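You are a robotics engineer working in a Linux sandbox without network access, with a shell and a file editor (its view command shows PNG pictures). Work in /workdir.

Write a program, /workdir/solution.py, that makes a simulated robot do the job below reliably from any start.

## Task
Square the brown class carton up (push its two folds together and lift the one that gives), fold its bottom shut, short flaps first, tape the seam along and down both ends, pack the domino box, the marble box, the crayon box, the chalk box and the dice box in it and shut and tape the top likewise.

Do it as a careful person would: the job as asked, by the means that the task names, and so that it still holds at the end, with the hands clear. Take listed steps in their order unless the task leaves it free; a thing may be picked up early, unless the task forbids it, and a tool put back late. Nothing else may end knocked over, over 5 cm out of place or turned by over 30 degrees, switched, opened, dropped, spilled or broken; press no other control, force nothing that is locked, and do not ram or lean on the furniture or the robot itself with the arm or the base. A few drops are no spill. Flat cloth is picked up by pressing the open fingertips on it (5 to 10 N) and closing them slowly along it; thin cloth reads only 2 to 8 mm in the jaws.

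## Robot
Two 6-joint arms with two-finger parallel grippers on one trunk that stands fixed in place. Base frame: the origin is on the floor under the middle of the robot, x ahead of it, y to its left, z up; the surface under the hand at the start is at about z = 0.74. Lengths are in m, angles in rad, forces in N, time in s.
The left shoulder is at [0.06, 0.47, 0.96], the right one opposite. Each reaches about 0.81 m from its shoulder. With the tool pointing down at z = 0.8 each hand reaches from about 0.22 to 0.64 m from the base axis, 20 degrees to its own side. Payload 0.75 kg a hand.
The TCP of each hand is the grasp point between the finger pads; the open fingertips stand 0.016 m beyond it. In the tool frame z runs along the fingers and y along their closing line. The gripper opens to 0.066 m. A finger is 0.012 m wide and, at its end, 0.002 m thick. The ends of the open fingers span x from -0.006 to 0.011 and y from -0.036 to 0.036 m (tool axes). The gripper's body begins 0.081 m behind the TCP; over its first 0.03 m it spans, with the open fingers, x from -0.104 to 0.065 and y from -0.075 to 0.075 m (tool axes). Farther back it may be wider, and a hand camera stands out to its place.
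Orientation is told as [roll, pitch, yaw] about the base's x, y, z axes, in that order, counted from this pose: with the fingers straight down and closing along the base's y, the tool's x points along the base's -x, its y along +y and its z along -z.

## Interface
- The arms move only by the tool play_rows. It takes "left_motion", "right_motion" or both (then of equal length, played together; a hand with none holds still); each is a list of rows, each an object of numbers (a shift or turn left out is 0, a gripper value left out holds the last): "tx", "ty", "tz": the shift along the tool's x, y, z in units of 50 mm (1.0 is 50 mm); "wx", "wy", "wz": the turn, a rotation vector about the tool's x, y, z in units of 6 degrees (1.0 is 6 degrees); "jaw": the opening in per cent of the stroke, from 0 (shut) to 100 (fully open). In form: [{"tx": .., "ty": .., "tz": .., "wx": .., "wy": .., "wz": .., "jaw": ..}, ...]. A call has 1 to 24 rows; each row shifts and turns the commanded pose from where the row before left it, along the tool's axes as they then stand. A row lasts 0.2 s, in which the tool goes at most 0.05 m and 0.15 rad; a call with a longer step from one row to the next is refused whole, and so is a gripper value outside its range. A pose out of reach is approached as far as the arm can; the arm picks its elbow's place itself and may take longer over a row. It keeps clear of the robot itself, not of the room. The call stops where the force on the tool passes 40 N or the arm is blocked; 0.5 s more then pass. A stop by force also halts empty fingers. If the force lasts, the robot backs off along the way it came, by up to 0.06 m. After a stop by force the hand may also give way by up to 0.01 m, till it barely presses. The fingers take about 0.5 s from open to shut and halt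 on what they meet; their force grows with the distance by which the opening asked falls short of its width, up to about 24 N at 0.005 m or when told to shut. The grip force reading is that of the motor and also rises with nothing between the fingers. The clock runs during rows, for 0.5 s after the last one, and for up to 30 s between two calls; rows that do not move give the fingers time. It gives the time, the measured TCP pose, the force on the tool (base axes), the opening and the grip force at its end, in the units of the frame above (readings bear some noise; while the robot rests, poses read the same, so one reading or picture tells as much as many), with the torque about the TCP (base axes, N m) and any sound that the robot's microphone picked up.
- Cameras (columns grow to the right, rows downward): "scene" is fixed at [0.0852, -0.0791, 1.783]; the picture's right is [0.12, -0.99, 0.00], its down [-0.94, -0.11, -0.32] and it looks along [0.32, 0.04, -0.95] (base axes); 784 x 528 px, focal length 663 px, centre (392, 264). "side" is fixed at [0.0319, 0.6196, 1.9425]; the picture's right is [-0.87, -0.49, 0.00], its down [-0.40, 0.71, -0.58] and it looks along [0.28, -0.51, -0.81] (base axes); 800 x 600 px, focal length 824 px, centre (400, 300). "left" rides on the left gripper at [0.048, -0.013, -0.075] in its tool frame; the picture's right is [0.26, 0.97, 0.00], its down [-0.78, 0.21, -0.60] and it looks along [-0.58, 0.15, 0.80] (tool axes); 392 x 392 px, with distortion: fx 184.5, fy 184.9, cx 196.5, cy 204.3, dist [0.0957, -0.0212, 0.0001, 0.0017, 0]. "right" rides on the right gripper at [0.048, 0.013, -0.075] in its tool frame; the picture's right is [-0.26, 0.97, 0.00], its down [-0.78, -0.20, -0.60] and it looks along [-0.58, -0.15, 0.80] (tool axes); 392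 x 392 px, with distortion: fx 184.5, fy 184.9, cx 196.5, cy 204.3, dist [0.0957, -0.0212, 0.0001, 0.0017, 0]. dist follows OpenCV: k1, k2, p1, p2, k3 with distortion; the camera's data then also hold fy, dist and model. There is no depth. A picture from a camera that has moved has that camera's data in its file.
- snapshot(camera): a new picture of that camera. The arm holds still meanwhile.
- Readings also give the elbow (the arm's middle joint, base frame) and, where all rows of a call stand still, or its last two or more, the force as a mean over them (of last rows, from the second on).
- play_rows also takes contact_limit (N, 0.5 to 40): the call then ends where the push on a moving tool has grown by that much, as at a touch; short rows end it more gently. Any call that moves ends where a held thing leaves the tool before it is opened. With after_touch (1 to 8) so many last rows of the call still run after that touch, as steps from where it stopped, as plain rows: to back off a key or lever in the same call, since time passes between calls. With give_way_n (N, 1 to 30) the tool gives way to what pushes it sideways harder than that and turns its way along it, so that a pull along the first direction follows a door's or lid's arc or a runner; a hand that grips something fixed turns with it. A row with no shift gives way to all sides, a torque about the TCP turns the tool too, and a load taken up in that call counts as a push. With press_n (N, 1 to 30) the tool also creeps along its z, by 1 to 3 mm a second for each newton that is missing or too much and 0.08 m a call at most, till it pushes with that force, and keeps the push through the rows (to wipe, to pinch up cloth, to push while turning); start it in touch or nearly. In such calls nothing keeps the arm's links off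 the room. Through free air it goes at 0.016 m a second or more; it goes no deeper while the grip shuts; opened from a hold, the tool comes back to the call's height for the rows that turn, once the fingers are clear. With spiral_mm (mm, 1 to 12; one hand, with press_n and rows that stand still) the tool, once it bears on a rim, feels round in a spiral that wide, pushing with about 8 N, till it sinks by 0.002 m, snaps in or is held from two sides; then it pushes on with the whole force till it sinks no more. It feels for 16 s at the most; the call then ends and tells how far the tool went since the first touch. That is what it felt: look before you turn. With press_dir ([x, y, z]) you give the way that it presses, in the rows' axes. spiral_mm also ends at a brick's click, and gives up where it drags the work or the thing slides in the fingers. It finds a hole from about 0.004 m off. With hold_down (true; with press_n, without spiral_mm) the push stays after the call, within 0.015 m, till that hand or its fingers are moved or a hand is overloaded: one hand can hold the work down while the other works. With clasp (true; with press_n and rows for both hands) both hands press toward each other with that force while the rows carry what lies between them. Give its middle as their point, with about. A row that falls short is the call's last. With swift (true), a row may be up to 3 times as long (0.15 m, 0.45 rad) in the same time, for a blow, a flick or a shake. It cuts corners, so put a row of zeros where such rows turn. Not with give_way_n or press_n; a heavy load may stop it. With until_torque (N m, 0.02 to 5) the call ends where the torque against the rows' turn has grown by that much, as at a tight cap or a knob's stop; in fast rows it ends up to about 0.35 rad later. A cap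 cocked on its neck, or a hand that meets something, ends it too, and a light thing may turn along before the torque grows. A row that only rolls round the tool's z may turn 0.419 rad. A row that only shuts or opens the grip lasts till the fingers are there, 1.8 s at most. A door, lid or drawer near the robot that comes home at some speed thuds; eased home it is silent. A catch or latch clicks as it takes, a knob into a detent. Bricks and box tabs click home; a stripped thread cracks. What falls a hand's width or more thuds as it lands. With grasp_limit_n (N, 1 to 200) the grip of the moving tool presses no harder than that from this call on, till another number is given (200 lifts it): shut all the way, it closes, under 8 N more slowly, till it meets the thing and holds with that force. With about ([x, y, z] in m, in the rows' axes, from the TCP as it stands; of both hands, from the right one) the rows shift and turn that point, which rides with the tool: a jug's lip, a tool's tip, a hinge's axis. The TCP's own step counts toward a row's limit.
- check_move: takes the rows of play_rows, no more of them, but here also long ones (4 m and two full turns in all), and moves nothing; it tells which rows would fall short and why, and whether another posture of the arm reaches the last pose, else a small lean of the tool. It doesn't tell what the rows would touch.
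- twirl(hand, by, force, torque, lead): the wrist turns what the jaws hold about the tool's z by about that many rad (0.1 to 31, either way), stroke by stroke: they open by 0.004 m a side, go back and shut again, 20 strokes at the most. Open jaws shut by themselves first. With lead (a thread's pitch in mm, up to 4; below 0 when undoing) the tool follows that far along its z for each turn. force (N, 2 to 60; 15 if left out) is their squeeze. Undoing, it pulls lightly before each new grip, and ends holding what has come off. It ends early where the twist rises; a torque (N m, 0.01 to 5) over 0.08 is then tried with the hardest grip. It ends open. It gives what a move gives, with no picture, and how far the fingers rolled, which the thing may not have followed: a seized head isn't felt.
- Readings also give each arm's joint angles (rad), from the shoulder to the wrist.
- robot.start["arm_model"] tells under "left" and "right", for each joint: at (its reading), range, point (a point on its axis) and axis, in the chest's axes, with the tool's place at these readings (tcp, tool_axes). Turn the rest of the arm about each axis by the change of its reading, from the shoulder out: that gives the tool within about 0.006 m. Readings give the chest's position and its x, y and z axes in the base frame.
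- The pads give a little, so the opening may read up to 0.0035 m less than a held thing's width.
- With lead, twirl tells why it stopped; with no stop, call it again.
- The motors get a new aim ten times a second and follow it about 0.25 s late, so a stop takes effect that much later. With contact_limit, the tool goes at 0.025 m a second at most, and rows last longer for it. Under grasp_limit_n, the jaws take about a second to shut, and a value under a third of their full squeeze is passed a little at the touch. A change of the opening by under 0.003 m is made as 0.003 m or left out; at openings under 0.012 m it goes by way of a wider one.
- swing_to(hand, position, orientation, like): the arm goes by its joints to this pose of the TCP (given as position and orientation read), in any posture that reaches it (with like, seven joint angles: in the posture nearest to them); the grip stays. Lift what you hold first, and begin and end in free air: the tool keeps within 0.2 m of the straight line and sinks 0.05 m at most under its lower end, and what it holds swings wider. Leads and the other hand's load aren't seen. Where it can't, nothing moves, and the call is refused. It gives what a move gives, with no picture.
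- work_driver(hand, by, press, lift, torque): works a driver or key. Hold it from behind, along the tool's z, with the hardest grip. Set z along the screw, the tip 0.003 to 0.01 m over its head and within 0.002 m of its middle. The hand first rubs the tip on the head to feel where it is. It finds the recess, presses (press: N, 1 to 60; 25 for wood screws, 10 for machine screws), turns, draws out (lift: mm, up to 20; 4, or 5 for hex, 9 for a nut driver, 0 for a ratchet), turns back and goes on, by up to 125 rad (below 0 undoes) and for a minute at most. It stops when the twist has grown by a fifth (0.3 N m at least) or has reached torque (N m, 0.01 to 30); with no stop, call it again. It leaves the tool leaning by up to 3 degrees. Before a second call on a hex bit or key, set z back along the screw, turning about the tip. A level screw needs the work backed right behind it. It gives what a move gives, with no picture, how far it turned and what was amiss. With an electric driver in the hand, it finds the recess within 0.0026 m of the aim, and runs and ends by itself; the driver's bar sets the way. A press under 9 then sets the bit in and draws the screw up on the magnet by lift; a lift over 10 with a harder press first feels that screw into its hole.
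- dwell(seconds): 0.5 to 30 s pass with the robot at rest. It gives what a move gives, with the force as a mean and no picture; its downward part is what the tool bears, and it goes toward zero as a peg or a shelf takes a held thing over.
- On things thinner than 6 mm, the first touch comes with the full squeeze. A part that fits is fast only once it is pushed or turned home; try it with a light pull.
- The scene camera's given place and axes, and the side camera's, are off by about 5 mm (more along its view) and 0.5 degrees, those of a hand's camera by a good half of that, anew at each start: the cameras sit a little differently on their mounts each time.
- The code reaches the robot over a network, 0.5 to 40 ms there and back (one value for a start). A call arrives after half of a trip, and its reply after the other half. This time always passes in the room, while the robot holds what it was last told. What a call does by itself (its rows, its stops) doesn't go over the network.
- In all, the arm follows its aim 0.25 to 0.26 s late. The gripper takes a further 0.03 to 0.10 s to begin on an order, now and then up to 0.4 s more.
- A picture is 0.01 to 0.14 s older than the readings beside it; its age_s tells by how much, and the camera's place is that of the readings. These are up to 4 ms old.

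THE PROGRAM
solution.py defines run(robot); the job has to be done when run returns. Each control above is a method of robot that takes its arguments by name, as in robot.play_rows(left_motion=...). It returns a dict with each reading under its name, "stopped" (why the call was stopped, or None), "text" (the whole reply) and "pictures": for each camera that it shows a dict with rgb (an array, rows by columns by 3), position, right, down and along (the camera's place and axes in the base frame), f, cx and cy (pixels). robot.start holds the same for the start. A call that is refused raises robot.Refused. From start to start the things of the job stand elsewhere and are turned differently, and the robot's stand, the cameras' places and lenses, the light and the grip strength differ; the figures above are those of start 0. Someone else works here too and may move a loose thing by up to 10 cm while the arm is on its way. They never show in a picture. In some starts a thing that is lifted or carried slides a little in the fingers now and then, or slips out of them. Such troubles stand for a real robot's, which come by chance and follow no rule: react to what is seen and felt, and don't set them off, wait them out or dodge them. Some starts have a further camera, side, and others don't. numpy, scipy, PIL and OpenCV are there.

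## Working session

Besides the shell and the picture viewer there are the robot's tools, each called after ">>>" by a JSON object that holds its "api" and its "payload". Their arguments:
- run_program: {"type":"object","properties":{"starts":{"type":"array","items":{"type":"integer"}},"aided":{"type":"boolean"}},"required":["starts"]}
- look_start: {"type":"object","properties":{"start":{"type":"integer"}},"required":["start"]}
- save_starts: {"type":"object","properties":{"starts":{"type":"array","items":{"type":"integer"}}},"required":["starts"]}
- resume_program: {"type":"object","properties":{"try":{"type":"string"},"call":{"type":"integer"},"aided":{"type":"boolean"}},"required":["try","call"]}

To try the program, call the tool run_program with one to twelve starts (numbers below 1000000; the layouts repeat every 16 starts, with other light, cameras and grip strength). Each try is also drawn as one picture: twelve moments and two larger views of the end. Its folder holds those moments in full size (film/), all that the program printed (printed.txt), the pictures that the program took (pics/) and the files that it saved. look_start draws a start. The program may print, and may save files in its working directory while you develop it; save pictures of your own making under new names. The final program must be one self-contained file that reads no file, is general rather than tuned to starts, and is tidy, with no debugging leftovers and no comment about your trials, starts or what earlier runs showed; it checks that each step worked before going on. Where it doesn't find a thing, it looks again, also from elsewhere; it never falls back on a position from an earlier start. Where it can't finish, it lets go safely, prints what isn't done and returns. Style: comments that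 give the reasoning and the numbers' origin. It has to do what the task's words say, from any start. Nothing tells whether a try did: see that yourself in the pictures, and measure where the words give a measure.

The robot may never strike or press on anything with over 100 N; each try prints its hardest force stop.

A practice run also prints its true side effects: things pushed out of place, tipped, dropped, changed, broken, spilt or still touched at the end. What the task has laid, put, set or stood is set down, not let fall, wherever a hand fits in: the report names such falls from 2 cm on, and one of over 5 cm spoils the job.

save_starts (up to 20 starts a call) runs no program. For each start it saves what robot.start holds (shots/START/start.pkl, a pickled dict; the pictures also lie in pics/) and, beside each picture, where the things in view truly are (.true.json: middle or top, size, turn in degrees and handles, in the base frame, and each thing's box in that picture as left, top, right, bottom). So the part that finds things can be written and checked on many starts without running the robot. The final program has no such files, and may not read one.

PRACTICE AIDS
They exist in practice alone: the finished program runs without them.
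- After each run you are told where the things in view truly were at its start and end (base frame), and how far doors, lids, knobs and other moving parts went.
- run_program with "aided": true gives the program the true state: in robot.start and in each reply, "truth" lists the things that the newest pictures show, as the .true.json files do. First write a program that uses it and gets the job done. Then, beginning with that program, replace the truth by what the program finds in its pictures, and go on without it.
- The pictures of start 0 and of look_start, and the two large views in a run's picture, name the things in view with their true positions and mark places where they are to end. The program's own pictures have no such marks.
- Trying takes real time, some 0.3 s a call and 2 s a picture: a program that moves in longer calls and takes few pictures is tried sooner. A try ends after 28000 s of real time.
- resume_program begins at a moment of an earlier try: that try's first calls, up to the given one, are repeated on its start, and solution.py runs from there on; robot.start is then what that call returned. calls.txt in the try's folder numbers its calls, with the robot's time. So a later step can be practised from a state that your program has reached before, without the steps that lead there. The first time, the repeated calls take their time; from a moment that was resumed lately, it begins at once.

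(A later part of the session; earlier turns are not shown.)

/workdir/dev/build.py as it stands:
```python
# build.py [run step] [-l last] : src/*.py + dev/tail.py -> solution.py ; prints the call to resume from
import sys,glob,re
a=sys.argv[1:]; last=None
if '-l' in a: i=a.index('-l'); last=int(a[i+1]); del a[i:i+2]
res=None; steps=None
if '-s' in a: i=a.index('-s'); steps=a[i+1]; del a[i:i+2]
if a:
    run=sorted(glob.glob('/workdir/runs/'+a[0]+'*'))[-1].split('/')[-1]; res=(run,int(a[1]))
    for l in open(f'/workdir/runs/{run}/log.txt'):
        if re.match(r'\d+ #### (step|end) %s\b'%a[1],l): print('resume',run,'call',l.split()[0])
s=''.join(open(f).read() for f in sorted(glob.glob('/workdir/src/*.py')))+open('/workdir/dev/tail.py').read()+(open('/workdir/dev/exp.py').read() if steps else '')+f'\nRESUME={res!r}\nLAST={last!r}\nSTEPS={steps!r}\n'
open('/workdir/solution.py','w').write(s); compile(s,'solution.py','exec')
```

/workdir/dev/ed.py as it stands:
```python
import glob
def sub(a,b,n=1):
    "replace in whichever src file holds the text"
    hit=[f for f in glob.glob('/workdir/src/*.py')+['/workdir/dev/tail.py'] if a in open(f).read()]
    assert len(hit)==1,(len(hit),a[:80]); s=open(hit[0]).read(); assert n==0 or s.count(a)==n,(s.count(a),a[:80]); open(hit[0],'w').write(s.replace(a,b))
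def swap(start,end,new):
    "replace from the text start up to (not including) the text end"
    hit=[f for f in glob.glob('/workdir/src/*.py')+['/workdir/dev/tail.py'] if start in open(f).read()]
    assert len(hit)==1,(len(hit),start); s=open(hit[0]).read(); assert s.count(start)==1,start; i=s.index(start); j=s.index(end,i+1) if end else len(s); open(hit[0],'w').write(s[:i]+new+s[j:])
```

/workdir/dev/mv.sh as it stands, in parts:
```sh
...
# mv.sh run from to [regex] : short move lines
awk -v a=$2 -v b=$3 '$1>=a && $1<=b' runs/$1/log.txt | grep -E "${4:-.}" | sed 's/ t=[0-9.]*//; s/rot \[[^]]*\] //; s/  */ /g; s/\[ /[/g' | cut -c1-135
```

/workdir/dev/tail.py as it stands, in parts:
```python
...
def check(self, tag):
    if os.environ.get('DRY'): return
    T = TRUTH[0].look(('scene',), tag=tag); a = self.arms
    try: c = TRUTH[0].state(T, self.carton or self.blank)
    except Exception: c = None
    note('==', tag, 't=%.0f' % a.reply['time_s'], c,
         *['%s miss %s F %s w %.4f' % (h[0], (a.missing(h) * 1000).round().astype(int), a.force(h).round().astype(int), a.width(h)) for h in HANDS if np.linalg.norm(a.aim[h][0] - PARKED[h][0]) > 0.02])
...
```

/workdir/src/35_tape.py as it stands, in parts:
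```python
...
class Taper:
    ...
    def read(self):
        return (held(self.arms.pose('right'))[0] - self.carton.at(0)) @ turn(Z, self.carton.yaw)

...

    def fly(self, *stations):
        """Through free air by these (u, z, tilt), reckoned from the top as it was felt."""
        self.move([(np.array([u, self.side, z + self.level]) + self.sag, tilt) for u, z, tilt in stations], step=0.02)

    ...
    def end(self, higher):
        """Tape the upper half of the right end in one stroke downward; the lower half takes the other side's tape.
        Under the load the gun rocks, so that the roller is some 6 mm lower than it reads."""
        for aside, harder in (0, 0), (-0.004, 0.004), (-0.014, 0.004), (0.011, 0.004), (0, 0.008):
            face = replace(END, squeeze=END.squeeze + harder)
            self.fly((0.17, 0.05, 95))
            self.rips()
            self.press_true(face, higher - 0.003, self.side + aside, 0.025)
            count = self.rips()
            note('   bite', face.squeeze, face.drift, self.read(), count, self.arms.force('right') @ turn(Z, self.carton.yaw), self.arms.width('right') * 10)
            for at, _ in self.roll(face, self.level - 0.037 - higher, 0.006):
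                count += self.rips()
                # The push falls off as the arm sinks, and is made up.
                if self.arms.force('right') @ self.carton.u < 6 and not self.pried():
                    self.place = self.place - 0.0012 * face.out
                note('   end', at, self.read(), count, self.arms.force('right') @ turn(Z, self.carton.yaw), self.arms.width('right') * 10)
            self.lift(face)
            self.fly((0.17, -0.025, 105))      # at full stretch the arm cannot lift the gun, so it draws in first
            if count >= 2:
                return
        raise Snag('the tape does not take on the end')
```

>>> {"api": "resume_program", "payload": {"try": "101_start8", "call": 1106, "aided": true}}

```text
start 8: the program ran to its end; ended at 1865 s after 11 calls; force stops 0; side effects: class carton back top is still touched; class gun is still touched; picture: runs/104_start8/film.png
truly, at the start (base frame, m): brown class carton middle [0.438, -0.16, 0.742], turned -100.0 degrees; domino box middle [0.448, 0.252, 0.767], turned 175.0 degrees; brown class carton inside top [0.394, -0.152, 0.828], turned -100.0 degrees; marble box middle [0.583, 0.259, 0.768], turned 168.0 degrees; crayon box middle [0.556, 0.091, 0.763], turned 170.0 degrees; chalk box middle [0.434, 0.153, 0.762], turned 177.0 degrees; dice box middle [0.567, 0.176, 0.765], turned 174.0 degrees; brown class carton left bottom flap middle [0.355, -0.11, 0.749], turned to 0.0 degrees (shut 90.0, open 0.0); brown class carton front bottom flap middle [0.345, -0.144, 0.742], turned to 0.0 degrees (shut 90.0, open 0.0); brown class carton left wall middle [0.444, -0.125, 0.749], turned to 2.0 degrees (shut 90.0, open 0.0); brown class carton back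 bottom flap middle [0.316, -0.311, 0.752], turned to 0.0 degrees (shut 90.0, open 0.0); brown class carton left top flap middle [0.533, -0.141, 0.749], turned to 0.0 degrees (shut 90.0, open 0.0); brown class carton front top flap middle [0.53, -0.176, 0.742], turned to 0.0 degrees (shut 90.0, open 0.0); brown class carton back wall middle [0.409, -0.327, 0.752], turned to 178.0 degrees (shut 90.0, open 0.0); brown class carton right bottom flap middle [0.314, -0.347, 0.745], turned to -0.0 degrees (shut 90.0, open 0.0); brown class carton right wall middle [0.403, -0.362, 0.745], turned to 2.0 degrees (shut 90.0, open 0.0)
truly, at the end (base frame, m): brown class carton middle [0.351, -0.246, 0.792], turned 136.0 degrees; brown class carton right top flap middle [0.355, -0.127, 0.839], turned to 90.0 degrees (shut 90.0, open 0.0); brown class carton right wall middle [0.324, -0.097, 0.792], turned to 88.5 degrees (shut 90.0, open 0.0); blue tape gun middle [0.615, -0.375, 0.878], turned 148.0 degrees; brown class carton back top flap middle [0.44, -0.15, 0.843], turned to 90.2 degrees (shut 90.0, open 0.0); brown class carton front top flap middle [0.382, -0.215, 0.843], turned to 90.3 degrees (shut 90.0, open 0.0); brown class carton back wall middle [0.47, -0.119, 0.792], turned to 91.5 degrees (shut 90.0, open 0.0); brown class carton left top flap middle [0.466, -0.239, 0.839], turned to 90.0 degrees (shut 90.0, open 0.0); brown class carton left wall middle [0.498, -0.268, 0.792], turned to 88.5 degrees (shut 90.0, open 0.0); carton leaflet middle [0.774, -0.195, 0.873], turned -94.0 degrees; goods board middle [0.502, 0.184, 0.744], turned 82.0 degrees
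truly, parts that move: brown class carton left bottom flap turns from 90 (shut) to 0 (open) degrees: 0 at the start, 0 to 0 on the way, 0 at the end; brown class carton front bottom flap turns from 90 (shut) to 0 (open) degrees: 0 at the start, 0 to 0 on the way, 0 at the end; brown class carton left wall turns from 90 (shut) to 0 (open) degrees: 2 at the start, 2 to 88.5 on the way, 88.5 at the end; brown class carton back bottom flap turns from 90 (shut) to 0 (open) degrees: 0 at the start, 0 to 0 on the way, 0 at the end; brown class carton left top flap turns from 90 (shut) to 0 (open) degrees: 0 at the start, 0 to 90 on the way, 90 at the end; brown class carton front top flap turns from 90 (shut) to 0 (open) degrees: 0 at the start, 0 to 90.3 on the way, 90.3 at the end; brown class carton back wall turns from 90 (shut) to 0 (open) degrees: 178 at the start, 91.5 to 178 on the way, 91.5 at the end; brown class carton right bottom flap turns from 90 (shut) to 0 (open) degrees: -0 at the start, -0 to -0 on the way, -0 at the end
```

```bash
cd /workdir; sed 's/ t=[0-9.]*//; s/  */ /g; s/\[ /[/g; s/bias \[[^]]*\]//; s/ q \[[^]]*\]$//' runs/104_start8/log.txt | cut -c1-130
```

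```text
971 #### step 0 exp3(j)
1106 q [0.981 0.791] cmd [0.969 0.759] roller [0.139 0.024 -0.043]
1107 ~ r at [0.656 -0.37 0.988] miss [0 -1 33] rot [0 -2 -1]  F [0 1 -5] w 0.0218
1107 q [0.988 0.536] cmd [0.962 0.472] roller [0.139 0.021 0.033]
1108 ~ r at [0.649 -0.367 1.002] miss [-1 0 32] rot [-1 -2 -1]  F [7 -1 -4] w 0.0218
1108 q [0.876 0.679] cmd [0.834 0.646] roller [0.142 0.019 0.034]
1109 ~ r at [0.642 -0.364 1.016] miss [-2 1 31] rot [-1 -3 -1]  F [6 -1 -4] w 0.0218
1109 q [0.785 0.777] cmd [0.732 0.766] roller [0.145 0.016 0.035]
1110 ~ r at [0.634 -0.359 1.029] miss [-3 1 30] rot [-1 -3 -1]  F [7 -1 -4] w 0.0218
1110 q [0.695 0.871] cmd [0.644 0.86 ] roller [0.149 0.014 0.036]
1111 ~ r at [0.627 -0.356 1.044] miss [-4 2 28] rot [-1 -3 0]  F [6 -1 -4] w 0.0218
1111 q [0.614 0.944] cmd [0.563 0.938] roller [0.155 0.012 0.039]
1112 !! heard: snap
1112 ~ r at [0.619 -0.351 1.056] miss [-4 1 29] rot [-1 -3 0]  F [6 -1 -5] w 0.0218
1112 q [0.532 1.025] cmd [0.488 1.005] roller [0.16 0.01 0.041]
1113 ~ r at [0.611 -0.346 1.071] miss [-5 1 27] rot [-1 -3 0]  F [5 0 -4] w 0.0218
1113 q [0.466 1.07 ] cmd [0.418 1.064] roller [0.165 0.008 0.048]
1114 ~ r at [0.657 -0.371 1.006] miss [-1 0 16] rot [0 -1 0]  F [-6 1 -4] w 0.0218
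1114 q [0.979 0.492] cmd [0.962 0.472] roller [0.143 0.024 0.046]
1115 !! stopped in row 4 (right hand): the arm was blocked; the commanded pose is now the measured one
1115 ~ r at [0.642 -0.365 0.915] miss [-36 20 183] rot [-15 -26 -1]  F [-4 0 -4] w 0.0218
1115 SNAG 0.020 stopped in row 4 (right hand): the arm was blocked; the commanded pose is now the measured one
1115 q [0.96 0.775] cmd [0.96 0.775] roller [0.132 0.001 -0.046]
1116 ~ r at [0.658 -0.374 1.024] miss [-2 3 -2] rot [0 0 1]  F [-5 1 -4] w 0.0218
1116 q [0.97 0.451] cmd [0.962 0.472] roller [0.147 0.026 0.063]
1117 !! stopped in row 4 (right hand): the arm was blocked; the commanded pose is now the measured one
1117 ~ r at [0.646 -0.367 0.93 ] miss [-39 22 167] rot [-14 -25 0]  F [-2 1 -4] w 0.0218
1117 SNAG 0.030 stopped in row 4 (right hand): the arm was blocked; the commanded pose is now the measured one
1117 q [0.932 0.765] cmd [0.932 0.765] roller [0.14 0.004 -0.036]
1117 #### end 1
```

```bash
cd /workdir; cat > /tmp/e2.py <<'E'
exec(open('dev/ed.py').read())
sub('''    def fly(self, *stations):''','''    def fly(self, *stations, step=0.02):''')
sub("for u, z, tilt in stations], step=0.02)","for u, z, tilt in stations], step)")
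sub("self.fly((0.17, -0.025, 105))      # at full stretch the arm cannot lift the gun, so it draws in first",
    "self.fly((0.175, -0.015, 112), step=0.004)      # near full stretch, the shoulder lifts the gun only slowly")
sub("    if os.environ.get('DRY'): return\n","    if os.environ.get('DRY') or tag != 'snag': return\n")
E
python3 /tmp/e2.py; python3 dev/build.py
```

```text
(no output)
```

>>> {"api": "run_program", "payload": {"starts": [0,3,4,5,9,10,11,12,13,14,15], "aided": true}}

```text
start 0: the program ran to its end; ended at 1225 s after 704 calls; force stops 0; side effects: none; picture: runs/105_start0/film.png
truly, at the start (base frame, m): brown class carton middle [0.387, -0.092, 0.742], turned -76.0 degrees; domino box middle [0.543, 0.148, 0.767], turned 0.0 degrees; brown class carton inside top [0.344, -0.103, 0.828], turned -76.0 degrees; marble box middle [0.41, 0.13, 0.768], turned -7.0 degrees; crayon box middle [0.422, 0.299, 0.763], turned -5.0 degrees; chalk box middle [0.549, 0.248, 0.762], turned 2.0 degrees; dice box middle [0.419, 0.213, 0.765], turned -1.0 degrees; brown class carton left bottom flap middle [0.292, -0.079, 0.749], turned to 0.0 degrees (shut 90.0, open 0.0); brown class carton front bottom flap middle [0.296, -0.114, 0.742], turned to 0.0 degrees (shut 90.0, open 0.0); brown class carton left wall middle [0.379, -0.058, 0.749], turned to 2.0 degrees (shut 90.0, open 0.0); goods board middle [0.485, 0.211, 0.744], turned -93.0 degrees; brown class carton back bottom flap middle [0.337, -0.279, 0.752], turned to 0.0 degrees (shut 90.0, open 0.0); brown class carton back wall middle [0.428, -0.257, 0.752], turned to 178.0 degrees (shut 90.0, open 0.0); brown class carton left top flap middle [0.466, -0.036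, 0.749], turned to 0.0 degrees (shut 90.0, open 0.0); brown class carton front top flap middle [0.479, -0.07, 0.742], turned to 0.0 degrees (shut 90.0, open 0.0); brown class carton back top flap middle [0.519, -0.234, 0.752], turned to 0.0 degrees (shut 90.0, open 0.0)
truly, at the end (base frame, m): brown class carton middle [0.298, -0.226, 0.792], turned 134.0 degrees; domino box middle [0.298, -0.161, 0.765], turned -45.0 degrees; brown class carton inside top [0.361, -0.166, 0.748], turned 134.0 degrees; marble box middle [0.337, -0.089, 0.766], turned -43.0 degrees; crayon box middle [0.448, 0.269, 0.763], turned -9.0 degrees; chalk box middle [0.554, 0.243, 0.762], turned 1.0 degrees; dice box middle [0.424, 0.21, 0.765], turned -2.0 degrees; blue tape gun middle [0.451, -0.555, 0.769], turned 11.0 degrees
truly, parts that move: brown class carton left bottom flap turns from 90 (shut) to 0 (open) degrees: 0 at the start, -6.3 to 126.3 on the way, 89.8 at the end; brown class carton front bottom flap turns from 90 (shut) to 0 (open) degrees: 0 at the start, -28.8 to 90.3 on the way, 90 at the end; brown class carton left wall turns from 90 (shut) to 0 (open) degrees: 2 at the start, 2 to 135 on the way, 88.9 at the end; brown class carton back bottom flap turns from 90 (shut) to 0 (open) degrees: 0 at the start, -28 to 90.3 on the way, 90 at the end; brown class carton back wall turns from 90 (shut) to 0 (open) degrees: 178 at the start, 45 to 178 on the way, 91.1 at the end; brown class carton left top flap turns from 90 (shut) to 0 (open) degrees: 0 at the start, -1.4 to 0 on the way, -0.3 at the end; brown class carton front top flap turns from 90 (shut) to 0 (open) degrees: 0 at the start, -23.3 to 3.4 on the way, -9.3 at the end; brown class carton back top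 flap turns from 90 (shut) to 0 (open) degrees: 0 at the start, -29.1 to 17.4 on the way, -11.4 at the end
Trying to pack the crayon box: the crayon box is not where it was.
While coming away: the left arm fell short of its pose.
Trying to pack the crayon box: the crayon box is not in the fingers.
Trying to pack the crayon box: the crayon box is not in the fingers.
Trying to pack the crayon box: the crayon box is not in the fingers.
failed 10 Snag('the crayon box is not in the fingers')

start 3: the program ran to its end; ended at 579 s after 325 calls; force stops 0; side effects: none; picture: runs/105_start3/film.png
truly, at the start (base frame, m): brown class carton middle [0.429, -0.06, 0.742], turned -119.0 degrees; domino box middle [0.53, 0.341, 0.767], turned 161.0 degrees; brown class carton inside top [0.39, -0.038, 0.828], turned -119.0 degrees; marble box middle [0.662, 0.316, 0.768], turned 154.0 degrees; crayon box middle [0.597, 0.159, 0.763], turned 156.0 degrees; chalk box middle [0.493, 0.248, 0.762], turned 163.0 degrees; dice box middle [0.627, 0.239, 0.765], turned 160.0 degrees; brown class carton back bottom flap middle [0.263, -0.162, 0.752], turned to 0.0 degrees (shut 90.0, open 0.0); brown class carton front bottom flap middle [0.347, -0.014, 0.742], turned to 0.0 degrees (shut 90.0, open 0.0); brown class carton left bottom flap middle [0.367, 0.014, 0.749], turned to 0.0 degrees (shut 90.0, open 0.0); brown class carton back wall middle [0.345, -0.208, 0.752], turned to 178.0 degrees (shut 90.0, open 0.0); brown class carton left wall middle [0.446, -0.03, 0.749], turned to 2.0 degrees (shut 90.0, open 0.0); brown class carton back top flap middle [0.427, -0.254, 0.752], turned to 0.0 degrees (shut 90.0, open 0.0); brown class carton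 front top flap middle [0.51, -0.106, 0.742], turned to 0.0 degrees (shut 90.0, open 0.0); brown class carton left top flap middle [0.524, -0.074, 0.749], turned to 0.0 degrees (shut 90.0, open 0.0)
truly, at the end (base frame, m): brown class carton middle [0.267, -0.262, 0.876], turned -40.0 degrees; domino box middle [0.53, 0.341, 0.767], turned 161.0 degrees; brown class carton inside top [0.323, -0.195, 0.921], turned -40.0 degrees; marble box middle [0.662, 0.316, 0.768], turned 154.0 degrees; crayon box middle [0.597, 0.159, 0.763], turned 156.0 degrees; chalk box middle [0.493, 0.248, 0.762], turned 163.0 degrees; dice box middle [0.627, 0.239, 0.765], turned 160.0 degrees; brown class carton front bottom flap middle [0.264, -0.265, 0.97], turned to -6.6 degrees (shut 90.0, open 0.0)
truly, parts that move: brown class carton back bottom flap turns from 90 (shut) to 0 (open) degrees: 0 at the start, -27.6 to 56.5 on the way, 23.2 at the end; brown class carton front bottom flap turns from 90 (shut) to 0 (open) degrees: 0 at the start, -25.9 to 0.7 on the way, -6.6 at the end; brown class carton left bottom flap turns from 90 (shut) to 0 (open) degrees: 0 at the start, -7.1 to 126 on the way, 78.8 at the end; brown class carton back wall turns from 90 (shut) to 0 (open) degrees: 178 at the start, 45 to 178 on the way, 92.3 at the end; brown class carton left wall turns from 90 (shut) to 0 (open) degrees: 2 at the start, 2 to 135 on the way, 87.7 at the end; brown class carton back top flap turns from 90 (shut) to 0 (open) degrees: 0 at the start, -1.7 to 2.7 on the way, -1.3 at the end; brown class carton front top flap turns from 90 (shut) to 0 (open) degrees: 0 at the start, -1.4 to 4 on the way, 1.3 at the end; brown class carton left top flap turns from 90 (shut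) to 0 (open) degrees: 0 at the start, -0.8 to 0 on the way, -0.7 at the end
Trying to shut the bottom and tape one half of it: there is nothing under the left hand to press on.
Trying to shut the bottom and tape one half of it: the carton has slid from under the left hand.
Trying to shut the bottom and tape one half of it: there is no room to turn the carton.
Trying to shut the bottom and tape one half of it: there is no room to turn the carton.
failed 4 Snag('there is no room to turn the carton')

start 4: the program ran to its end; ended at 1005 s after 572 calls; force stops 4, the hardest at 44 N; side effects: none; picture: runs/105_start4/film.png
truly, at the start (base frame, m): brown class carton middle [0.433, -0.124, 0.742], turned -82.0 degrees; domino box middle [0.551, 0.311, 0.767], turned 123.0 degrees; brown class carton inside top [0.389, -0.131, 0.828], turned -82.0 degrees; marble box middle [0.641, 0.21, 0.768], turned 116.0 degrees; crayon box middle [0.493, 0.126, 0.763], turned 118.0 degrees; chalk box middle [0.465, 0.26, 0.762], turned 125.0 degrees; dice box middle [0.566, 0.171, 0.765], turned 122.0 degrees; brown class carton left bottom flap middle [0.339, -0.102, 0.749], turned to 0.0 degrees (shut 90.0, open 0.0); brown class carton front bottom flap middle [0.34, -0.137, 0.742], turned to 0.0 degrees (shut 90.0, open 0.0); brown class carton left wall middle [0.428, -0.089, 0.749], turned to 2.0 degrees (shut 90.0, open 0.0); brown class carton back bottom flap middle [0.364, -0.306, 0.752], turned to 0.0 degrees (shut 90.0, open 0.0); brown class carton back wall middle [0.457, -0.292, 0.752], turned to 178.0 degrees (shut 90.0, open 0.0); brown class carton left top flap middle [0.517, -0.077, 0.749], turned to 0.0 degrees (shut 90.0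, open 0.0); brown class carton front top flap middle [0.526, -0.111, 0.742], turned to 0.0 degrees (shut 90.0, open 0.0); brown class carton back top flap middle [0.55, -0.279, 0.752], turned to 0.0 degrees (shut 90.0, open 0.0); blue tape gun middle [0.502, -0.491, 0.769], turned 7.0 degrees
truly, at the end (base frame, m): brown class carton middle [0.31, -0.225, 0.792], turned 126.0 degrees; domino box middle [0.551, 0.311, 0.767], turned 123.0 degrees; brown class carton inside top [0.38, -0.174, 0.748], turned 126.0 degrees; marble box middle [0.641, 0.21, 0.768], turned 116.0 degrees; crayon box middle [0.493, 0.126, 0.763], turned 118.0 degrees; chalk box middle [0.465, 0.26, 0.762], turned 125.0 degrees; dice box middle [0.566, 0.171, 0.765], turned 122.0 degrees
truly, parts that move: brown class carton left bottom flap turns from 90 (shut) to 0 (open) degrees: 0 at the start, -1.5 to 127 on the way, 89.7 at the end; brown class carton front bottom flap turns from 90 (shut) to 0 (open) degrees: 0 at the start, -28.4 to 90.3 on the way, 90 at the end; brown class carton left wall turns from 90 (shut) to 0 (open) degrees: 2 at the start, 2 to 135 on the way, 91 at the end; brown class carton back bottom flap turns from 90 (shut) to 0 (open) degrees: 0 at the start, -29.6 to 90.3 on the way, 90 at the end; brown class carton back wall turns from 90 (shut) to 0 (open) degrees: 178 at the start, 45 to 178 on the way, 89 at the end; brown class carton left top flap turns from 90 (shut) to 0 (open) degrees: 0 at the start, -1.6 to 0 on the way, -0.3 at the end; brown class carton front top flap turns from 90 (shut) to 0 (open) degrees: 0 at the start, -1.6 to 9 on the way, 1.4 at the end; brown class carton back top flap turns from 90 (shut) to 0 (open) degrees: 0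 at the start, -3.6 to 13.8 on the way, 1 at the end
Trying to shut the bottom and tape one half of it: the left arm fell short of its pose.
Trying to turn the carton over: stopped in row 2 (left hand): the force on the tool passed its limit at 40 N (the readings are from after the stop); the commanded pose is now the measured one.
Trying to turn the carton over: stopped in row 3 (right hand): the force on the tool passed its limit at 40 N (the readings are from after the stop); the commanded pose is now the measured one.
Trying to turn the carton over: stopped in row 2 (right hand): the force on the tool passed its limit at 44 N (the readings are from after the stop); the commanded pose is now the measured one.
Trying to turn the carton over: stopped in row 3 (right hand): the force on the tool passed its limit at 41 N (the readings are from after the stop); the commanded pose is now the measured one.
failed 7 Snag('stopped in row 3 (right hand): the force on the tool passed its limit at 41 N (the readings are from after the stop); the commanded pose is now the measured one')

start 5: the program ran to its end; ended at 1208 s after 685 calls; force stops 0; side effects: none; picture: runs/105_start5/film.png
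truly, at the start (base frame, m): brown class carton middle [0.368, -0.253, 0.742], turned -68.0 degrees; domino box middle [0.436, 0.147, 0.767], turned -155.0 degrees; brown class carton inside top [0.327, -0.27, 0.828], turned -68.0 degrees; marble box middle [0.549, 0.22, 0.768], turned -162.0 degrees; crayon box middle [0.61, 0.061, 0.763], turned -160.0 degrees; chalk box middle [0.473, 0.054, 0.762], turned -153.0 degrees; dice box middle [0.576, 0.14, 0.765], turned -156.0 degrees; brown class carton left wall middle [0.355, -0.221, 0.749], turned to 2.0 degrees (shut 90.0, open 0.0); brown class carton left bottom flap middle [0.272, -0.255, 0.749], turned to 0.0 degrees (shut 90.0, open 0.0); brown class carton left top flap middle [0.438, -0.187, 0.749], turned to 0.0 degrees (shut 90.0, open 0.0); brown class carton front bottom flap middle [0.281, -0.289, 0.742], turned to 0.0 degrees (shut 90.0, open 0.0); brown class carton front top flap middle [0.455, -0.218, 0.742], turned to 0.0 degrees (shut 90.0, open 0.0); brown class carton back wall middle [0.432, -0.411, 0.752], turned to 178.0 degrees (shut 90.0, open 0.0); brown class carton back bottom flap middle [0.345, -0.446, 0.752], turned to 0.0 degrees (shut 90.0, open 0.0); brown class carton back top flap middle [0.519, -0.375, 0.752], turned to 0.0 degrees (shut 90.0, open 0.0)
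truly, at the end (base frame, m): brown class carton middle [0.303, -0.225, 0.792], turned 134.0 degrees; domino box middle [0.305, -0.157, 0.765], turned -51.0 degrees; brown class carton inside top [0.366, -0.165, 0.748], turned 134.0 degrees; marble box middle [0.351, -0.089, 0.766], turned 133.0 degrees; crayon box middle [0.627, 0.055, 0.763], turned -175.0 degrees; chalk box middle [0.472, 0.064, 0.762], turned -161.0 degrees; dice box middle [0.579, 0.146, 0.765], turned -161.0 degrees
truly, parts that move: brown class carton left wall turns from 90 (shut) to 0 (open) degrees: 2 at the start, 2 to 135 on the way, 91.3 at the end; brown class carton left bottom flap turns from 90 (shut) to 0 (open) degrees: 0 at the start, -8.2 to 127.4 on the way, 89.8 at the end; brown class carton left top flap turns from 90 (shut) to 0 (open) degrees: 0 at the start, -1.1 to 0 on the way, -0.7 at the end; brown class carton front bottom flap turns from 90 (shut) to 0 (open) degrees: 0 at the start, -30.8 to 90.3 on the way, 90 at the end; brown class carton front top flap turns from 90 (shut) to 0 (open) degrees: 0 at the start, -23.8 to 14.8 on the way, -8.6 at the end; brown class carton back wall turns from 90 (shut) to 0 (open) degrees: 178 at the start, 45 to 178 on the way, 88.7 at the end; brown class carton back bottom flap turns from 90 (shut) to 0 (open) degrees: 0 at the start, -26.6 to 90.3 on the way, 90 at the end; brown class carton back top flap turns from 90 (shut) to 0 (open) degrees: 0 at the start, -28.1 to 17.5 on the way, -10.8 at the end
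Trying to pack the crayon box: the crayon box is not in the fingers.
Trying to pack the crayon box: the crayon box is not in the fingers.
Trying to pack the crayon box: the crayon box is not in the fingers.
Trying to pack the crayon box: the crayon box is not in the fingers.
failed 10 Snag('the crayon box is not in the fingers')

start 9: the program ran to its end; ended at 2053 s after 1225 calls; force stops 0; side effects: none; picture: runs/105_start9/film.png
truly, at the start (base frame, m): brown class carton middle [0.41, -0.146, 0.742], turned -70.0 degrees; domino box middle [0.448, 0.272, 0.767], turned 131.0 degrees; brown class carton inside top [0.368, -0.161, 0.828], turned -70.0 degrees; marble box middle [0.55, 0.184, 0.768], turned 124.0 degrees; crayon box middle [0.414, 0.081, 0.763], turned 126.0 degrees; chalk box middle [0.369, 0.21, 0.762], turned 133.0 degrees; dice box middle [0.481, 0.135, 0.765], turned 130.0 degrees; brown class carton left bottom flap middle [0.314, -0.144, 0.749], turned to 0.0 degrees (shut 90.0, open 0.0); goods board middle [0.439, 0.186, 0.744], turned 38.0 degrees; brown class carton front bottom flap middle [0.322, -0.178, 0.742], turned to 0.0 degrees (shut 90.0, open 0.0); brown class carton left wall middle [0.399, -0.113, 0.749], turned to 2.0 degrees (shut 90.0, open 0.0); brown class carton back bottom flap middle [0.379, -0.338, 0.752], turned to 0.0 degrees (shut 90.0, open 0.0); brown class carton back wall middle [0.467, -0.307, 0.752], turned to 178.0 degrees (shut 90.0, open 0.0); brown class carton left top flap middle [0.483, -0.083, 0.749], turned to 0.0 degrees (shut 90.0, open 0.0); brown class carton front top flap middle [0.499, -0.115, 0.742], turned to 0.0 degrees (shut 90.0, open 0.0); brown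 class carton back top flap middle [0.556, -0.275, 0.752], turned to 0.0 degrees (shut 90.0, open 0.0)
truly, at the end (base frame, m): brown class carton middle [0.436, -0.11, 0.792], turned -47.0 degrees; domino box middle [0.43, -0.176, 0.765], turned -47.0 degrees; brown class carton inside top [0.372, -0.169, 0.748], turned -47.0 degrees; marble box middle [0.386, -0.25, 0.766], turned -48.0 degrees; crayon box middle [0.305, -0.159, 0.761], turned 133.0 degrees; chalk box middle [0.357, -0.1, 0.76], turned -49.0 degrees; dice box middle [0.314, -0.163, 0.791], turned 133.0 degrees; blue tape gun middle [0.425, -0.556, 0.769], turned 28.0 degrees
truly, parts that move: brown class carton left bottom flap turns from 90 (shut) to 0 (open) degrees: 0 at the start, -7.2 to 126.5 on the way, 89.7 at the end; brown class carton front bottom flap turns from 90 (shut) to 0 (open) degrees: 0 at the start, -29.9 to 90.3 on the way, 90 at the end; brown class carton left wall turns from 90 (shut) to 0 (open) degrees: 2 at the start, 2 to 135 on the way, 89.1 at the end; brown class carton back bottom flap turns from 90 (shut) to 0 (open) degrees: 0 at the start, -28 to 90.3 on the way, 90 at the end; brown class carton back wall turns from 90 (shut) to 0 (open) degrees: 178 at the start, 45 to 178 on the way, 90.9 at the end; brown class carton left top flap turns from 90 (shut) to 0 (open) degrees: 0 at the start, -1.3 to 110.9 on the way, 89.7 at the end; brown class carton front top flap turns from 90 (shut) to 0 (open) degrees: 0 at the start, -24.3 to 90.2 on the way, 90 at the end; brown class carton back top flap turns from 90 (shut) to 0 (open) degrees: 0 at the start, -30.8 to 90.3 on the way, 89.2 at the end
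Trying to shut the top and tape one half of it: the left arm fell short of its pose.
While coming away: the left arm fell short of its pose.
Trying to shut the top and tape one half of it: stopped in row 8 (right hand): the arm was blocked; the commanded pose is now the measured one.
While coming away: stopped in row 7 (right hand): the arm was blocked; the commanded pose is now the measured one.

start 10: the program ran to its end; ended at 1898 s after 1201 calls; force stops 0; side effects: none; picture: runs/105_start10/film.png
truly, at the start (base frame, m): brown class carton middle [0.469, -0.203, 0.742], turned -63.0 degrees; domino box middle [0.53, 0.037, 0.767], turned -16.0 degrees; brown class carton inside top [0.43, -0.223, 0.828], turned -63.0 degrees; marble box middle [0.397, 0.056, 0.768], turned -23.0 degrees; crayon box middle [0.454, 0.216, 0.763], turned -21.0 degrees; chalk box middle [0.563, 0.132, 0.762], turned -14.0 degrees; dice box middle [0.428, 0.134, 0.765], turned -17.0 degrees; brown class carton left bottom flap middle [0.373, -0.212, 0.749], turned to 0.0 degrees (shut 90.0, open 0.0); goods board middle [0.491, 0.114, 0.744], turned -109.0 degrees; brown class carton front bottom flap middle [0.386, -0.246, 0.742], turned to 0.0 degrees (shut 90.0, open 0.0); brown class carton left wall middle [0.454, -0.172, 0.749], turned to 2.0 degrees (shut 90.0, open 0.0); brown class carton left top flap middle [0.534, -0.131, 0.749], turned to 0.0 degrees (shut 90.0, open 0.0); brown class carton back bottom flap middle [0.462, -0.397, 0.752], turned to 0.0 degrees (shut 90.0, open 0.0); brown class carton front top flap middle [0.553, -0.161, 0.742], turned to 0.0 degrees (shut 90.0, open 0.0); brown class carton back wall middle [0.546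, -0.355, 0.752], turned to 178.0 degrees (shut 90.0, open 0.0); brown class carton right bottom flap middle [0.482, -0.427, 0.745], turned to -0.0 degrees (shut 90.0, open 0.0)
truly, at the end (base frame, m): brown class carton middle [0.328, -0.224, 0.792], turned 132.0 degrees; domino box middle [0.302, 0.088, 0.758], turned -90.0 degrees; brown class carton inside top [0.393, -0.165, 0.749], turned 132.0 degrees; marble box middle [0.402, 0.053, 0.768], turned -22.0 degrees; crayon box middle [0.457, 0.213, 0.763], turned -20.0 degrees; chalk box middle [0.567, 0.131, 0.762], turned -13.0 degrees; dice box middle [0.432, 0.131, 0.765], turned -16.0 degrees; blue tape gun middle [0.481, -0.601, 0.769], turned 10.0 degrees
truly, parts that move: brown class carton left bottom flap turns from 90 (shut) to 0 (open) degrees: 0 at the start, -8.2 to 126.4 on the way, 89.8 at the end; brown class carton front bottom flap turns from 90 (shut) to 0 (open) degrees: 0 at the start, -27.3 to 90.3 on the way, 90 at the end; brown class carton left wall turns from 90 (shut) to 0 (open) degrees: 2 at the start, 2 to 135 on the way, 90.8 at the end; brown class carton left top flap turns from 90 (shut) to 0 (open) degrees: 0 at the start, -1.1 to 0 on the way, -0.4 at the end; brown class carton back bottom flap turns from 90 (shut) to 0 (open) degrees: 0 at the start, -28.9 to 90.3 on the way, 89.3 at the end; brown class carton front top flap turns from 90 (shut) to 0 (open) degrees: 0 at the start, -20.7 to 6.3 on the way, -6.5 at the end; brown class carton back wall turns from 90 (shut) to 0 (open) degrees: 178 at the start, 45 to 178 on the way, 89.2 at the end; brown class carton right bottom flap turns from 90 (shut) to 0 (open) degrees: -0 at the start, -0.3 to 116.7 on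 the way, 89.8 at the end
Trying to shut the bottom and tape one half of it: stopped in row 2 (right hand): the arm was blocked; the commanded pose is now the measured one.
Trying to tape the other half of the bottom: the tape does not reach down the end.
Trying to tape the other half of the bottom: the tape does not reach down the end.
Trying to tape the other half of the bottom: the tape does not reach down the end.
Trying to pack the domino box: the domino box is not where it was.
Trying to pack the domino box: the domino box is not where it was.
Trying to pack the domino box: the domino box is not where it was.
Trying to pack the domino box: the domino box is not where it was.
failed 8 Snag('the domino box is not where it was')

start 11: the program ran to its end; ended at 933 s after 533 calls; force stops 0; side effects: none; picture: runs/105_start11/film.png
truly, at the start (base frame, m): brown class carton middle [0.43, -0.121, 0.742], turned -102.0 degrees; domino box middle [0.586, 0.092, 0.767], turned -6.0 degrees; brown class carton inside top [0.386, -0.111, 0.828], turned -102.0 degrees; marble box middle [0.452, 0.086, 0.768], turned -13.0 degrees; crayon box middle [0.479, 0.254, 0.763], turned -11.0 degrees; chalk box middle [0.601, 0.191, 0.762], turned -4.0 degrees; dice box middle [0.468, 0.168, 0.765], turned -7.0 degrees; brown class carton left bottom flap middle [0.35, -0.067, 0.749], turned to 0.0 degrees (shut 90.0, open 0.0); brown class carton front bottom flap middle [0.338, -0.101, 0.742], turned to 0.0 degrees (shut 90.0, open 0.0); brown class carton left wall middle [0.437, -0.087, 0.749], turned to 2.0 degrees (shut 90.0, open 0.0); brown class carton back bottom flap middle [0.302, -0.267, 0.752], turned to 0.0 degrees (shut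 90.0, open 0.0); brown class carton back wall middle [0.394, -0.287, 0.752], turned to 178.0 degrees (shut 90.0, open 0.0); brown class carton left top flap middle [0.525, -0.106, 0.749], turned to 0.0 degrees (shut 90.0, open 0.0); brown class carton front top flap middle [0.522, -0.141, 0.742], turned to 0.0 degrees (shut 90.0, open 0.0); brown class carton back top flap middle [0.485, -0.307, 0.752], turned to 0.0 degrees (shut 90.0, open 0.0); goods board middle [0.534, 0.16, 0.744], turned -99.0 degrees
truly, at the end (base frame, m): brown class carton middle [0.43, -0.113, 0.876], turned 126.0 degrees; domino box middle [0.586, 0.092, 0.767], turned -6.0 degrees; brown class carton inside top [0.36, -0.164, 0.921], turned 126.0 degrees; marble box middle [0.261, 0.044, 0.759], turned -16.0 degrees; crayon box middle [0.479, 0.254, 0.763], turned -11.0 degrees; chalk box middle [0.601, 0.191, 0.762], turned -4.0 degrees; dice box middle [0.468, 0.169, 0.765], turned -7.0 degrees; blue tape gun middle [0.412, -0.534, 0.769], turned -138.0 degrees
truly, parts that move: brown class carton left bottom flap turns from 90 (shut) to 0 (open) degrees: 0 at the start, -7.2 to 126.7 on the way, 89.9 at the end; brown class carton front bottom flap turns from 90 (shut) to 0 (open) degrees: 0 at the start, -27.9 to 90.3 on the way, 90.2 at the end; brown class carton left wall turns from 90 (shut) to 0 (open) degrees: 2 at the start, 2 to 135 on the way, 91.9 at the end; brown class carton back bottom flap turns from 90 (shut) to 0 (open) degrees: 0 at the start, -30.2 to 90.3 on the way, 90.2 at the end; brown class carton back wall turns from 90 (shut) to 0 (open) degrees: 178 at the start, 45 to 178 on the way, 88.1 at the end; brown class carton left top flap turns from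 90 (shut) to 0 (open) degrees: 0 at the start, -2.3 to 1.3 on the way, -0.4 at the end; brown class carton front top flap turns from 90 (shut) to 0 (open) degrees: 0 at the start, -1.5 to 6.5 on the way, 1.2 at the end; brown class carton back top flap turns from 90 (shut) to 0 (open) degrees: 0 at the start, -2.4 to 12.7 on the way, -0.2 at the end
Trying to tape the other half of the bottom: stopped in row 18 (right hand): the held thing left the tool; the commanded pose is now the measured one.
Trying to tape the other half of the bottom: the tape gun is not to be seen.
Trying to tape the other half of the bottom: the tape gun is not to be seen.
Trying to tape the other half of the bottom: the tape gun is not to be seen.
failed 6 Snag('the tape gun is not to be seen')

start 12: the program ran to its end; ended at 2138 s after 1331 calls; force stops 0; side effects: none; picture: runs/105_start12/film.png
truly, at the start (base frame, m): domino box middle [0.512, 0.089, 0.767], turned 15.0 degrees; brown class carton inside top [0.352, -0.153, 0.828], turned -101.0 degrees; marble box middle [0.389, 0.036, 0.768], turned 8.0 degrees; crayon box middle [0.355, 0.203, 0.763], turned 10.0 degrees; chalk box middle [0.492, 0.187, 0.762], turned 17.0 degrees; dice box middle [0.375, 0.119, 0.765], turned 14.0 degrees; brown class carton left wall middle [0.402, -0.128, 0.749], turned to 2.0 degrees (shut 90.0, open 0.0); brown class carton left bottom flap middle [0.314, -0.11, 0.749], turned to 0.0 degrees (shut 90.0, open 0.0); brown class carton front bottom flap middle [0.304, -0.144, 0.742], turned to 0.0 degrees (shut 90.0, open 0.0); brown class carton left top flap middle [0.491, -0.145, 0.749], turned to 0.0 degrees (shut 90.0, open 0.0); brown class carton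 back wall middle [0.363, -0.329, 0.752], turned to 178.0 degrees (shut 90.0, open 0.0); brown class carton front top flap middle [0.488, -0.18, 0.742], turned to 0.0 degrees (shut 90.0, open 0.0); brown class carton back bottom flap middle [0.27, -0.31, 0.752], turned to 0.0 degrees (shut 90.0, open 0.0); brown class carton back top flap middle [0.455, -0.347, 0.752], turned to 0.0 degrees (shut 90.0, open 0.0); brown class carton right wall middle [0.356, -0.363, 0.745], turned to 2.0 degrees (shut 90.0, open 0.0); brown class carton right bottom flap middle [0.267, -0.346, 0.745], turned to -0.0 degrees (shut 90.0, open 0.0)
truly, at the end (base frame, m): brown class carton middle [0.438, -0.117, 0.792], turned -47.0 degrees; domino box middle [0.432, -0.187, 0.765], turned -48.0 degrees; brown class carton inside top [0.374, -0.176, 0.748], turned -47.0 degrees; marble box middle [0.383, -0.259, 0.766], turned 130.0 degrees; crayon box middle [0.303, -0.164, 0.761], turned -48.0 degrees; chalk box middle [0.362, -0.102, 0.76], turned 132.0 degrees; dice box middle [0.308, -0.167, 0.791], turned -47.0 degrees
truly, parts that move: brown class carton left wall turns from 90 (shut) to 0 (open) degrees: 2 at the start, 2 to 135 on the way, 91 at the end; brown class carton left bottom flap turns from 90 (shut) to 0 (open) degrees: 0 at the start, -6.6 to 126.1 on the way, 89.7 at the end; brown class carton front bottom flap turns from 90 (shut) to 0 (open) degrees: 0 at the start, -26 to 90.3 on the way, 90 at the end; brown class carton left top flap turns from 90 (shut) to 0 (open) degrees: 0 at the start, -1.1 to 107.5 on the way, 89.9 at the end; brown class carton back wall turns from 90 (shut) to 0 (open) degrees: 178 at the start, 45 to 178 on the way, 89 at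 the end; brown class carton front top flap turns from 90 (shut) to 0 (open) degrees: 0 at the start, -25.5 to 90.3 on the way, 90.2 at the end; brown class carton back bottom flap turns from 90 (shut) to 0 (open) degrees: 0 at the start, -28.2 to 90.3 on the way, 90 at the end; brown class carton back top flap turns from 90 (shut) to 0 (open) degrees: 0 at the start, -27.2 to 90.3 on the way, 90.1 at the end
Trying to square the carton up: the fingers have slipped off the fold.
Trying to shut the top and tape one half of it: the left arm fell short of its pose.
Trying to shut the top and tape one half of it: stopped in row 9 (right hand): the arm was blocked; the commanded pose is now the measured one.
While coming away: stopped in row 8 (right hand): the arm was blocked; the commanded pose is now the measured one.

start 13: the program ran to its end; ended at 2422 s after 1563 calls; force stops 0; side effects: none; picture: runs/105_start13/film.png
truly, at the start (base frame, m): brown class carton middle [0.411, -0.039, 0.742], turned -62.0 degrees; domino box middle [0.381, 0.269, 0.767], turned -96.0 degrees; brown class carton inside top [0.372, -0.059, 0.828], turned -62.0 degrees; marble box middle [0.376, 0.404, 0.768], turned -103.0 degrees; crayon box middle [0.543, 0.375, 0.763], turned -101.0 degrees; chalk box middle [0.48, 0.254, 0.762], turned -94.0 degrees; dice box middle [0.458, 0.387, 0.765], turned -97.0 degrees; goods board middle [0.45, 0.321, 0.744], turned 171.0 degrees; brown class carton left bottom flap middle [0.315, -0.049, 0.749], turned to 0.0 degrees (shut 90.0, open 0.0); brown class carton front bottom flap middle [0.328, -0.082, 0.742], turned to 0.0 degrees (shut 90.0, open 0.0); brown class carton left wall middle [0.395,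 -0.008, 0.749], turned to 2.0 degrees (shut 90.0, open 0.0); brown class carton back bottom flap middle [0.406, -0.233, 0.752], turned to 0.0 degrees (shut 90.0, open 0.0); brown class carton back wall middle [0.49, -0.189, 0.752], turned to 178.0 degrees (shut 90.0, open 0.0); brown class carton left top flap middle [0.475, 0.034, 0.749], turned to 0.0 degrees (shut 90.0, open 0.0); brown class carton front top flap middle [0.494, 0.005, 0.742], turned to 0.0 degrees (shut 90.0, open 0.0); brown class carton right bottom flap middle [0.426, -0.262, 0.745], turned to -0.0 degrees (shut 90.0, open 0.0)
truly, at the end (base frame, m): brown class carton middle [0.438, -0.103, 0.792], turned -47.0 degrees; domino box middle [0.433, -0.171, 0.765], turned 132.0 degrees; marble box middle [0.383, -0.241, 0.766], turned 132.0 degrees; crayon box middle [0.302, -0.152, 0.761], turned -47.0 degrees; chalk box middle [0.361, -0.091, 0.76], turned -48.0 degrees; dice box middle [0.307, -0.151, 0.791], turned -46.0 degrees
truly, parts that move: brown class carton left bottom flap turns from 90 (shut) to 0 (open) degrees: 0 at the start, -6.1 to 125.5 on the way, 89.7 at the end; brown class carton front bottom flap turns from 90 (shut) to 0 (open) degrees: 0 at the start, -26 to 90.3 on the way, 90 at the end; brown class carton left wall turns from 90 (shut) to 0 (open) degrees: 2 at the start, 2 to 135 on the way, 91.7 at the end; brown class carton back bottom flap turns from 90 (shut) to 0 (open) degrees: 0 at the start, -27.4 to 90.3 on the way, 90 at the end; brown class carton back wall turns from 90 (shut) to 0 (open) degrees: 178 at the start, 45 to 178 on the way, 88.3 at the end; brown class carton left top flap turns from 90 (shut) to 0 (open) degrees: 0 at the start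, -1 to 108.3 on the way, 90 at the end; brown class carton front top flap turns from 90 (shut) to 0 (open) degrees: 0 at the start, -23.3 to 90.3 on the way, 90.3 at the end; brown class carton right bottom flap turns from 90 (shut) to 0 (open) degrees: -0 at the start, -0 to 116 on the way, 89.7 at the end
Trying to shut the top and tape one half of it: stopped in row 2 (right hand): the arm was blocked; the commanded pose is now the measured one.
Trying to tape the other half of the top: the tape does not reach down the end.

start 14: the program ran to its end; ended at 786 s after 483 calls; force stops 0; side effects: none; picture: runs/105_start14/film.png
truly, at the start (base frame, m): brown class carton middle [0.386, -0.141, 0.742], turned -107.0 degrees; domino box middle [0.382, 0.201, 0.767], turned -174.0 degrees; brown class carton inside top [0.344, -0.128, 0.828], turned -107.0 degrees; marble box middle [0.513, 0.234, 0.768], turned 179.0 degrees; crayon box middle [0.52, 0.064, 0.763], turned -179.0 degrees; chalk box middle [0.388, 0.101, 0.762], turned -172.0 degrees; dice box middle [0.513, 0.15, 0.765], turned -175.0 degrees; brown class carton front top flap middle [0.476, -0.168, 0.742], turned to 0.0 degrees (shut 90.0, open 0.0); brown class carton left top flap middle [0.482, -0.134, 0.749], turned to 0.0 degrees (shut 90.0, open 0.0); brown class carton left wall middle [0.396, -0.107, 0.749], turned to 2.0 degrees (shut 90.0, open 0.0); brown class carton back top flap middle [0.426, -0.331, 0.752], turned to 0.0 degrees (shut 90.0, open 0.0); brown class carton back wall middle [0.336, -0.303, 0.752], turned to 178.0 degrees (shut 90.0, open 0.0); brown class carton front bottom flap middle [0.296, -0.113, 0.742], turned to 0.0 degrees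 (shut 90.0, open 0.0); brown class carton left bottom flap middle [0.311, -0.081, 0.749], turned to 0.0 degrees (shut 90.0, open 0.0); goods board middle [0.448, 0.144, 0.744], turned 93.0 degrees; brown class carton back bottom flap middle [0.246, -0.275, 0.752], turned to 0.0 degrees (shut 90.0, open 0.0)
truly, at the end (base frame, m): brown class carton middle [0.325, -0.209, 0.876], turned -47.0 degrees; domino box middle [0.382, 0.201, 0.767], turned -174.0 degrees; brown class carton inside top [0.388, -0.149, 0.921], turned -47.0 degrees; marble box middle [0.513, 0.234, 0.768], turned 179.0 degrees; crayon box middle [0.521, 0.064, 0.763], turned -179.0 degrees; chalk box middle [0.388, 0.101, 0.762], turned -172.0 degrees; dice box middle [0.513, 0.15, 0.765], turned -175.0 degrees; blue tape gun middle [0.404, -0.541, 0.769], turned -12.0 degrees
truly, parts that move: brown class carton front top flap turns from 90 (shut) to 0 (open) degrees: 0 at the start, -0.9 to 3.6 on the way, 1 at the end; brown class carton left top flap turns from 90 (shut) to 0 (open) degrees: 0 at the start, -0.3 to 0.1 on the way, -0.1 at the end; brown class carton left wall turns from 90 (shut) to 0 (open) degrees: 2 at the start, 2 to 135 on the way, 87.9 at the end; brown class carton back top flap turns from 90 (shut) to 0 (open) degrees: 0 at the start, -2.4 to 17.5 on the way, 4.8 at the end; brown class carton back wall turns from 90 (shut) to 0 (open) degrees: 178 at the start, 45 to 178 on the way, 92.1 at the end; brown class carton front bottom flap turns from 90 (shut) to 0 (open) degrees: 0 at the start, -25.6 to 90.3 on the way, 53.3 at the end; brown class carton left bottom flap turns from 90 (shut) to 0 (open) degrees: 0 at the start, -5.2 to 125.1 on the way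, 88.9 at the end; brown class carton back bottom flap turns from 90 (shut) to 0 (open) degrees: 0 at the start, -30 to 90.3 on the way, 53.2 at the end
Trying to square the carton up: the fingers have slipped off the fold.
Trying to shut the bottom and tape one half of it: the right arm fell short of its pose.
While coming away: the right arm fell short of its pose.
Trying to shut the bottom and tape one half of it: the right arm fell short of its pose.
Trying to shut the bottom and tape one half of it: the right arm fell short of its pose.
Trying to shut the bottom and tape one half of it: the right arm fell short of its pose.
failed 4 Snag('the right arm fell short of its pose')

start 15: the program ran to its end; ended at 980 s after 578 calls; force stops 2, the hardest at 40 N; side effects: none; picture: runs/105_start15/film.png
truly, at the start (base frame, m): domino box middle [0.48, 0.326, 0.767], turned 138.0 degrees; brown class carton inside top [0.398, -0.085, 0.828], turned -98.0 degrees; marble box middle [0.592, 0.252, 0.768], turned 131.0 degrees; crayon box middle [0.471, 0.133, 0.763], turned 133.0 degrees; chalk box middle [0.41, 0.255, 0.762], turned 140.0 degrees; dice box middle [0.53, 0.195, 0.765], turned 137.0 degrees; brown class carton left bottom flap middle [0.358, -0.044, 0.749], turned to 0.0 degrees (shut 90.0, open 0.0); brown class carton front bottom flap middle [0.349, -0.078, 0.742], turned to 0.0 degrees (shut 90.0, open 0.0); goods board middle [0.482, 0.24, 0.744], turned 45.0 degrees; brown class carton back bottom flap middle [0.325, -0.246, 0.752], turned to 0.0 degrees (shut 90.0, open 0.0); brown class carton left wall middle [0.447, -0.057, 0.749], turned to 2.0 degrees (shut 90.0, open 0.0); brown class carton right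 bottom flap middle [0.323, -0.282, 0.745], turned to -0.0 degrees (shut 90.0, open 0.0); brown class carton back wall middle [0.417, -0.26, 0.752], turned to 178.0 degrees (shut 90.0, open 0.0); brown class carton left top flap middle [0.536, -0.07, 0.749], turned to 0.0 degrees (shut 90.0, open 0.0); brown class carton right wall middle [0.412, -0.295, 0.745], turned to 2.0 degrees (shut 90.0, open 0.0); brown class carton front top flap middle [0.535, -0.105, 0.742], turned to 0.0 degrees (shut 90.0, open 0.0)
truly, at the end (base frame, m): brown class carton middle [0.31, -0.21, 0.876], turned -44.0 degrees; domino box middle [0.48, 0.33, 0.767], turned 139.0 degrees; brown class carton inside top [0.37, -0.147, 0.921], turned -44.0 degrees; marble box middle [0.593, 0.257, 0.768], turned 132.0 degrees; crayon box middle [0.48, 0.156, 0.763], turned 152.0 degrees; chalk box middle [0.411, 0.258, 0.762], turned 141.0 degrees; dice box middle [0.531, 0.199, 0.765], turned 138.0 degrees; blue tape gun middle [0.344, -0.528, 0.767], turned -1.0 degrees
truly, parts that move: brown class carton left bottom flap turns from 90 (shut) to 0 (open) degrees: 0 at the start, -5 to 126 on the way, 89.9 at the end; brown class carton front bottom flap turns from 90 (shut) to 0 (open) degrees: 0 at the start, -23.9 to 90.3 on the way, 90.2 at the end; brown class carton back bottom flap turns from 90 (shut) to 0 (open) degrees: 0 at the start, -27.9 to 90.3 on the way, 90.2 at the end; brown class carton left wall turns from 90 (shut) to 0 (open) degrees: 2 at the start, 2 to 135 on the way, 87.8 at the end; brown class carton right bottom flap turns from 90 (shut) to 0 (open) degrees: -0 at the start, -3.3 to 118.8 on the way, 89.9 at the end; brown class carton back wall turns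 from 90 (shut) to 0 (open) degrees: 178 at the start, 45 to 178 on the way, 92.2 at the end; brown class carton left top flap turns from 90 (shut) to 0 (open) degrees: 0 at the start, -1 to 0 on the way, -0.6 at the end; brown class carton right wall turns from 90 (shut) to 0 (open) degrees: 2 at the start, 2 to 135 on the way, 87.8 at the end
Trying to square the carton up: the fingers have slipped off the fold.
Trying to square the carton up: the fingers have slipped off the fold.
Trying to shut the bottom and tape one half of it: stopped in row 6 (left hand): the force on the tool passed its limit at 40 N (the readings are from after the stop) (hand on the other arm); the commanded pose is now the measured one.
Trying to shut the bottom and tape one half of it: stopped in row 1 (right hand): the force on the tool passed its limit at 40 N (the readings are from after the stop); the commanded pose is now the measured one.
Trying to shut the bottom and tape one half of it: stopped in row 17 (right hand): the held thing left the tool; the commanded pose is now the measured one.
Trying to shut the bottom and tape one half of it: the tape gun is not to be seen.
failed 4 Snag('the tape gun is not to be seen')
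```

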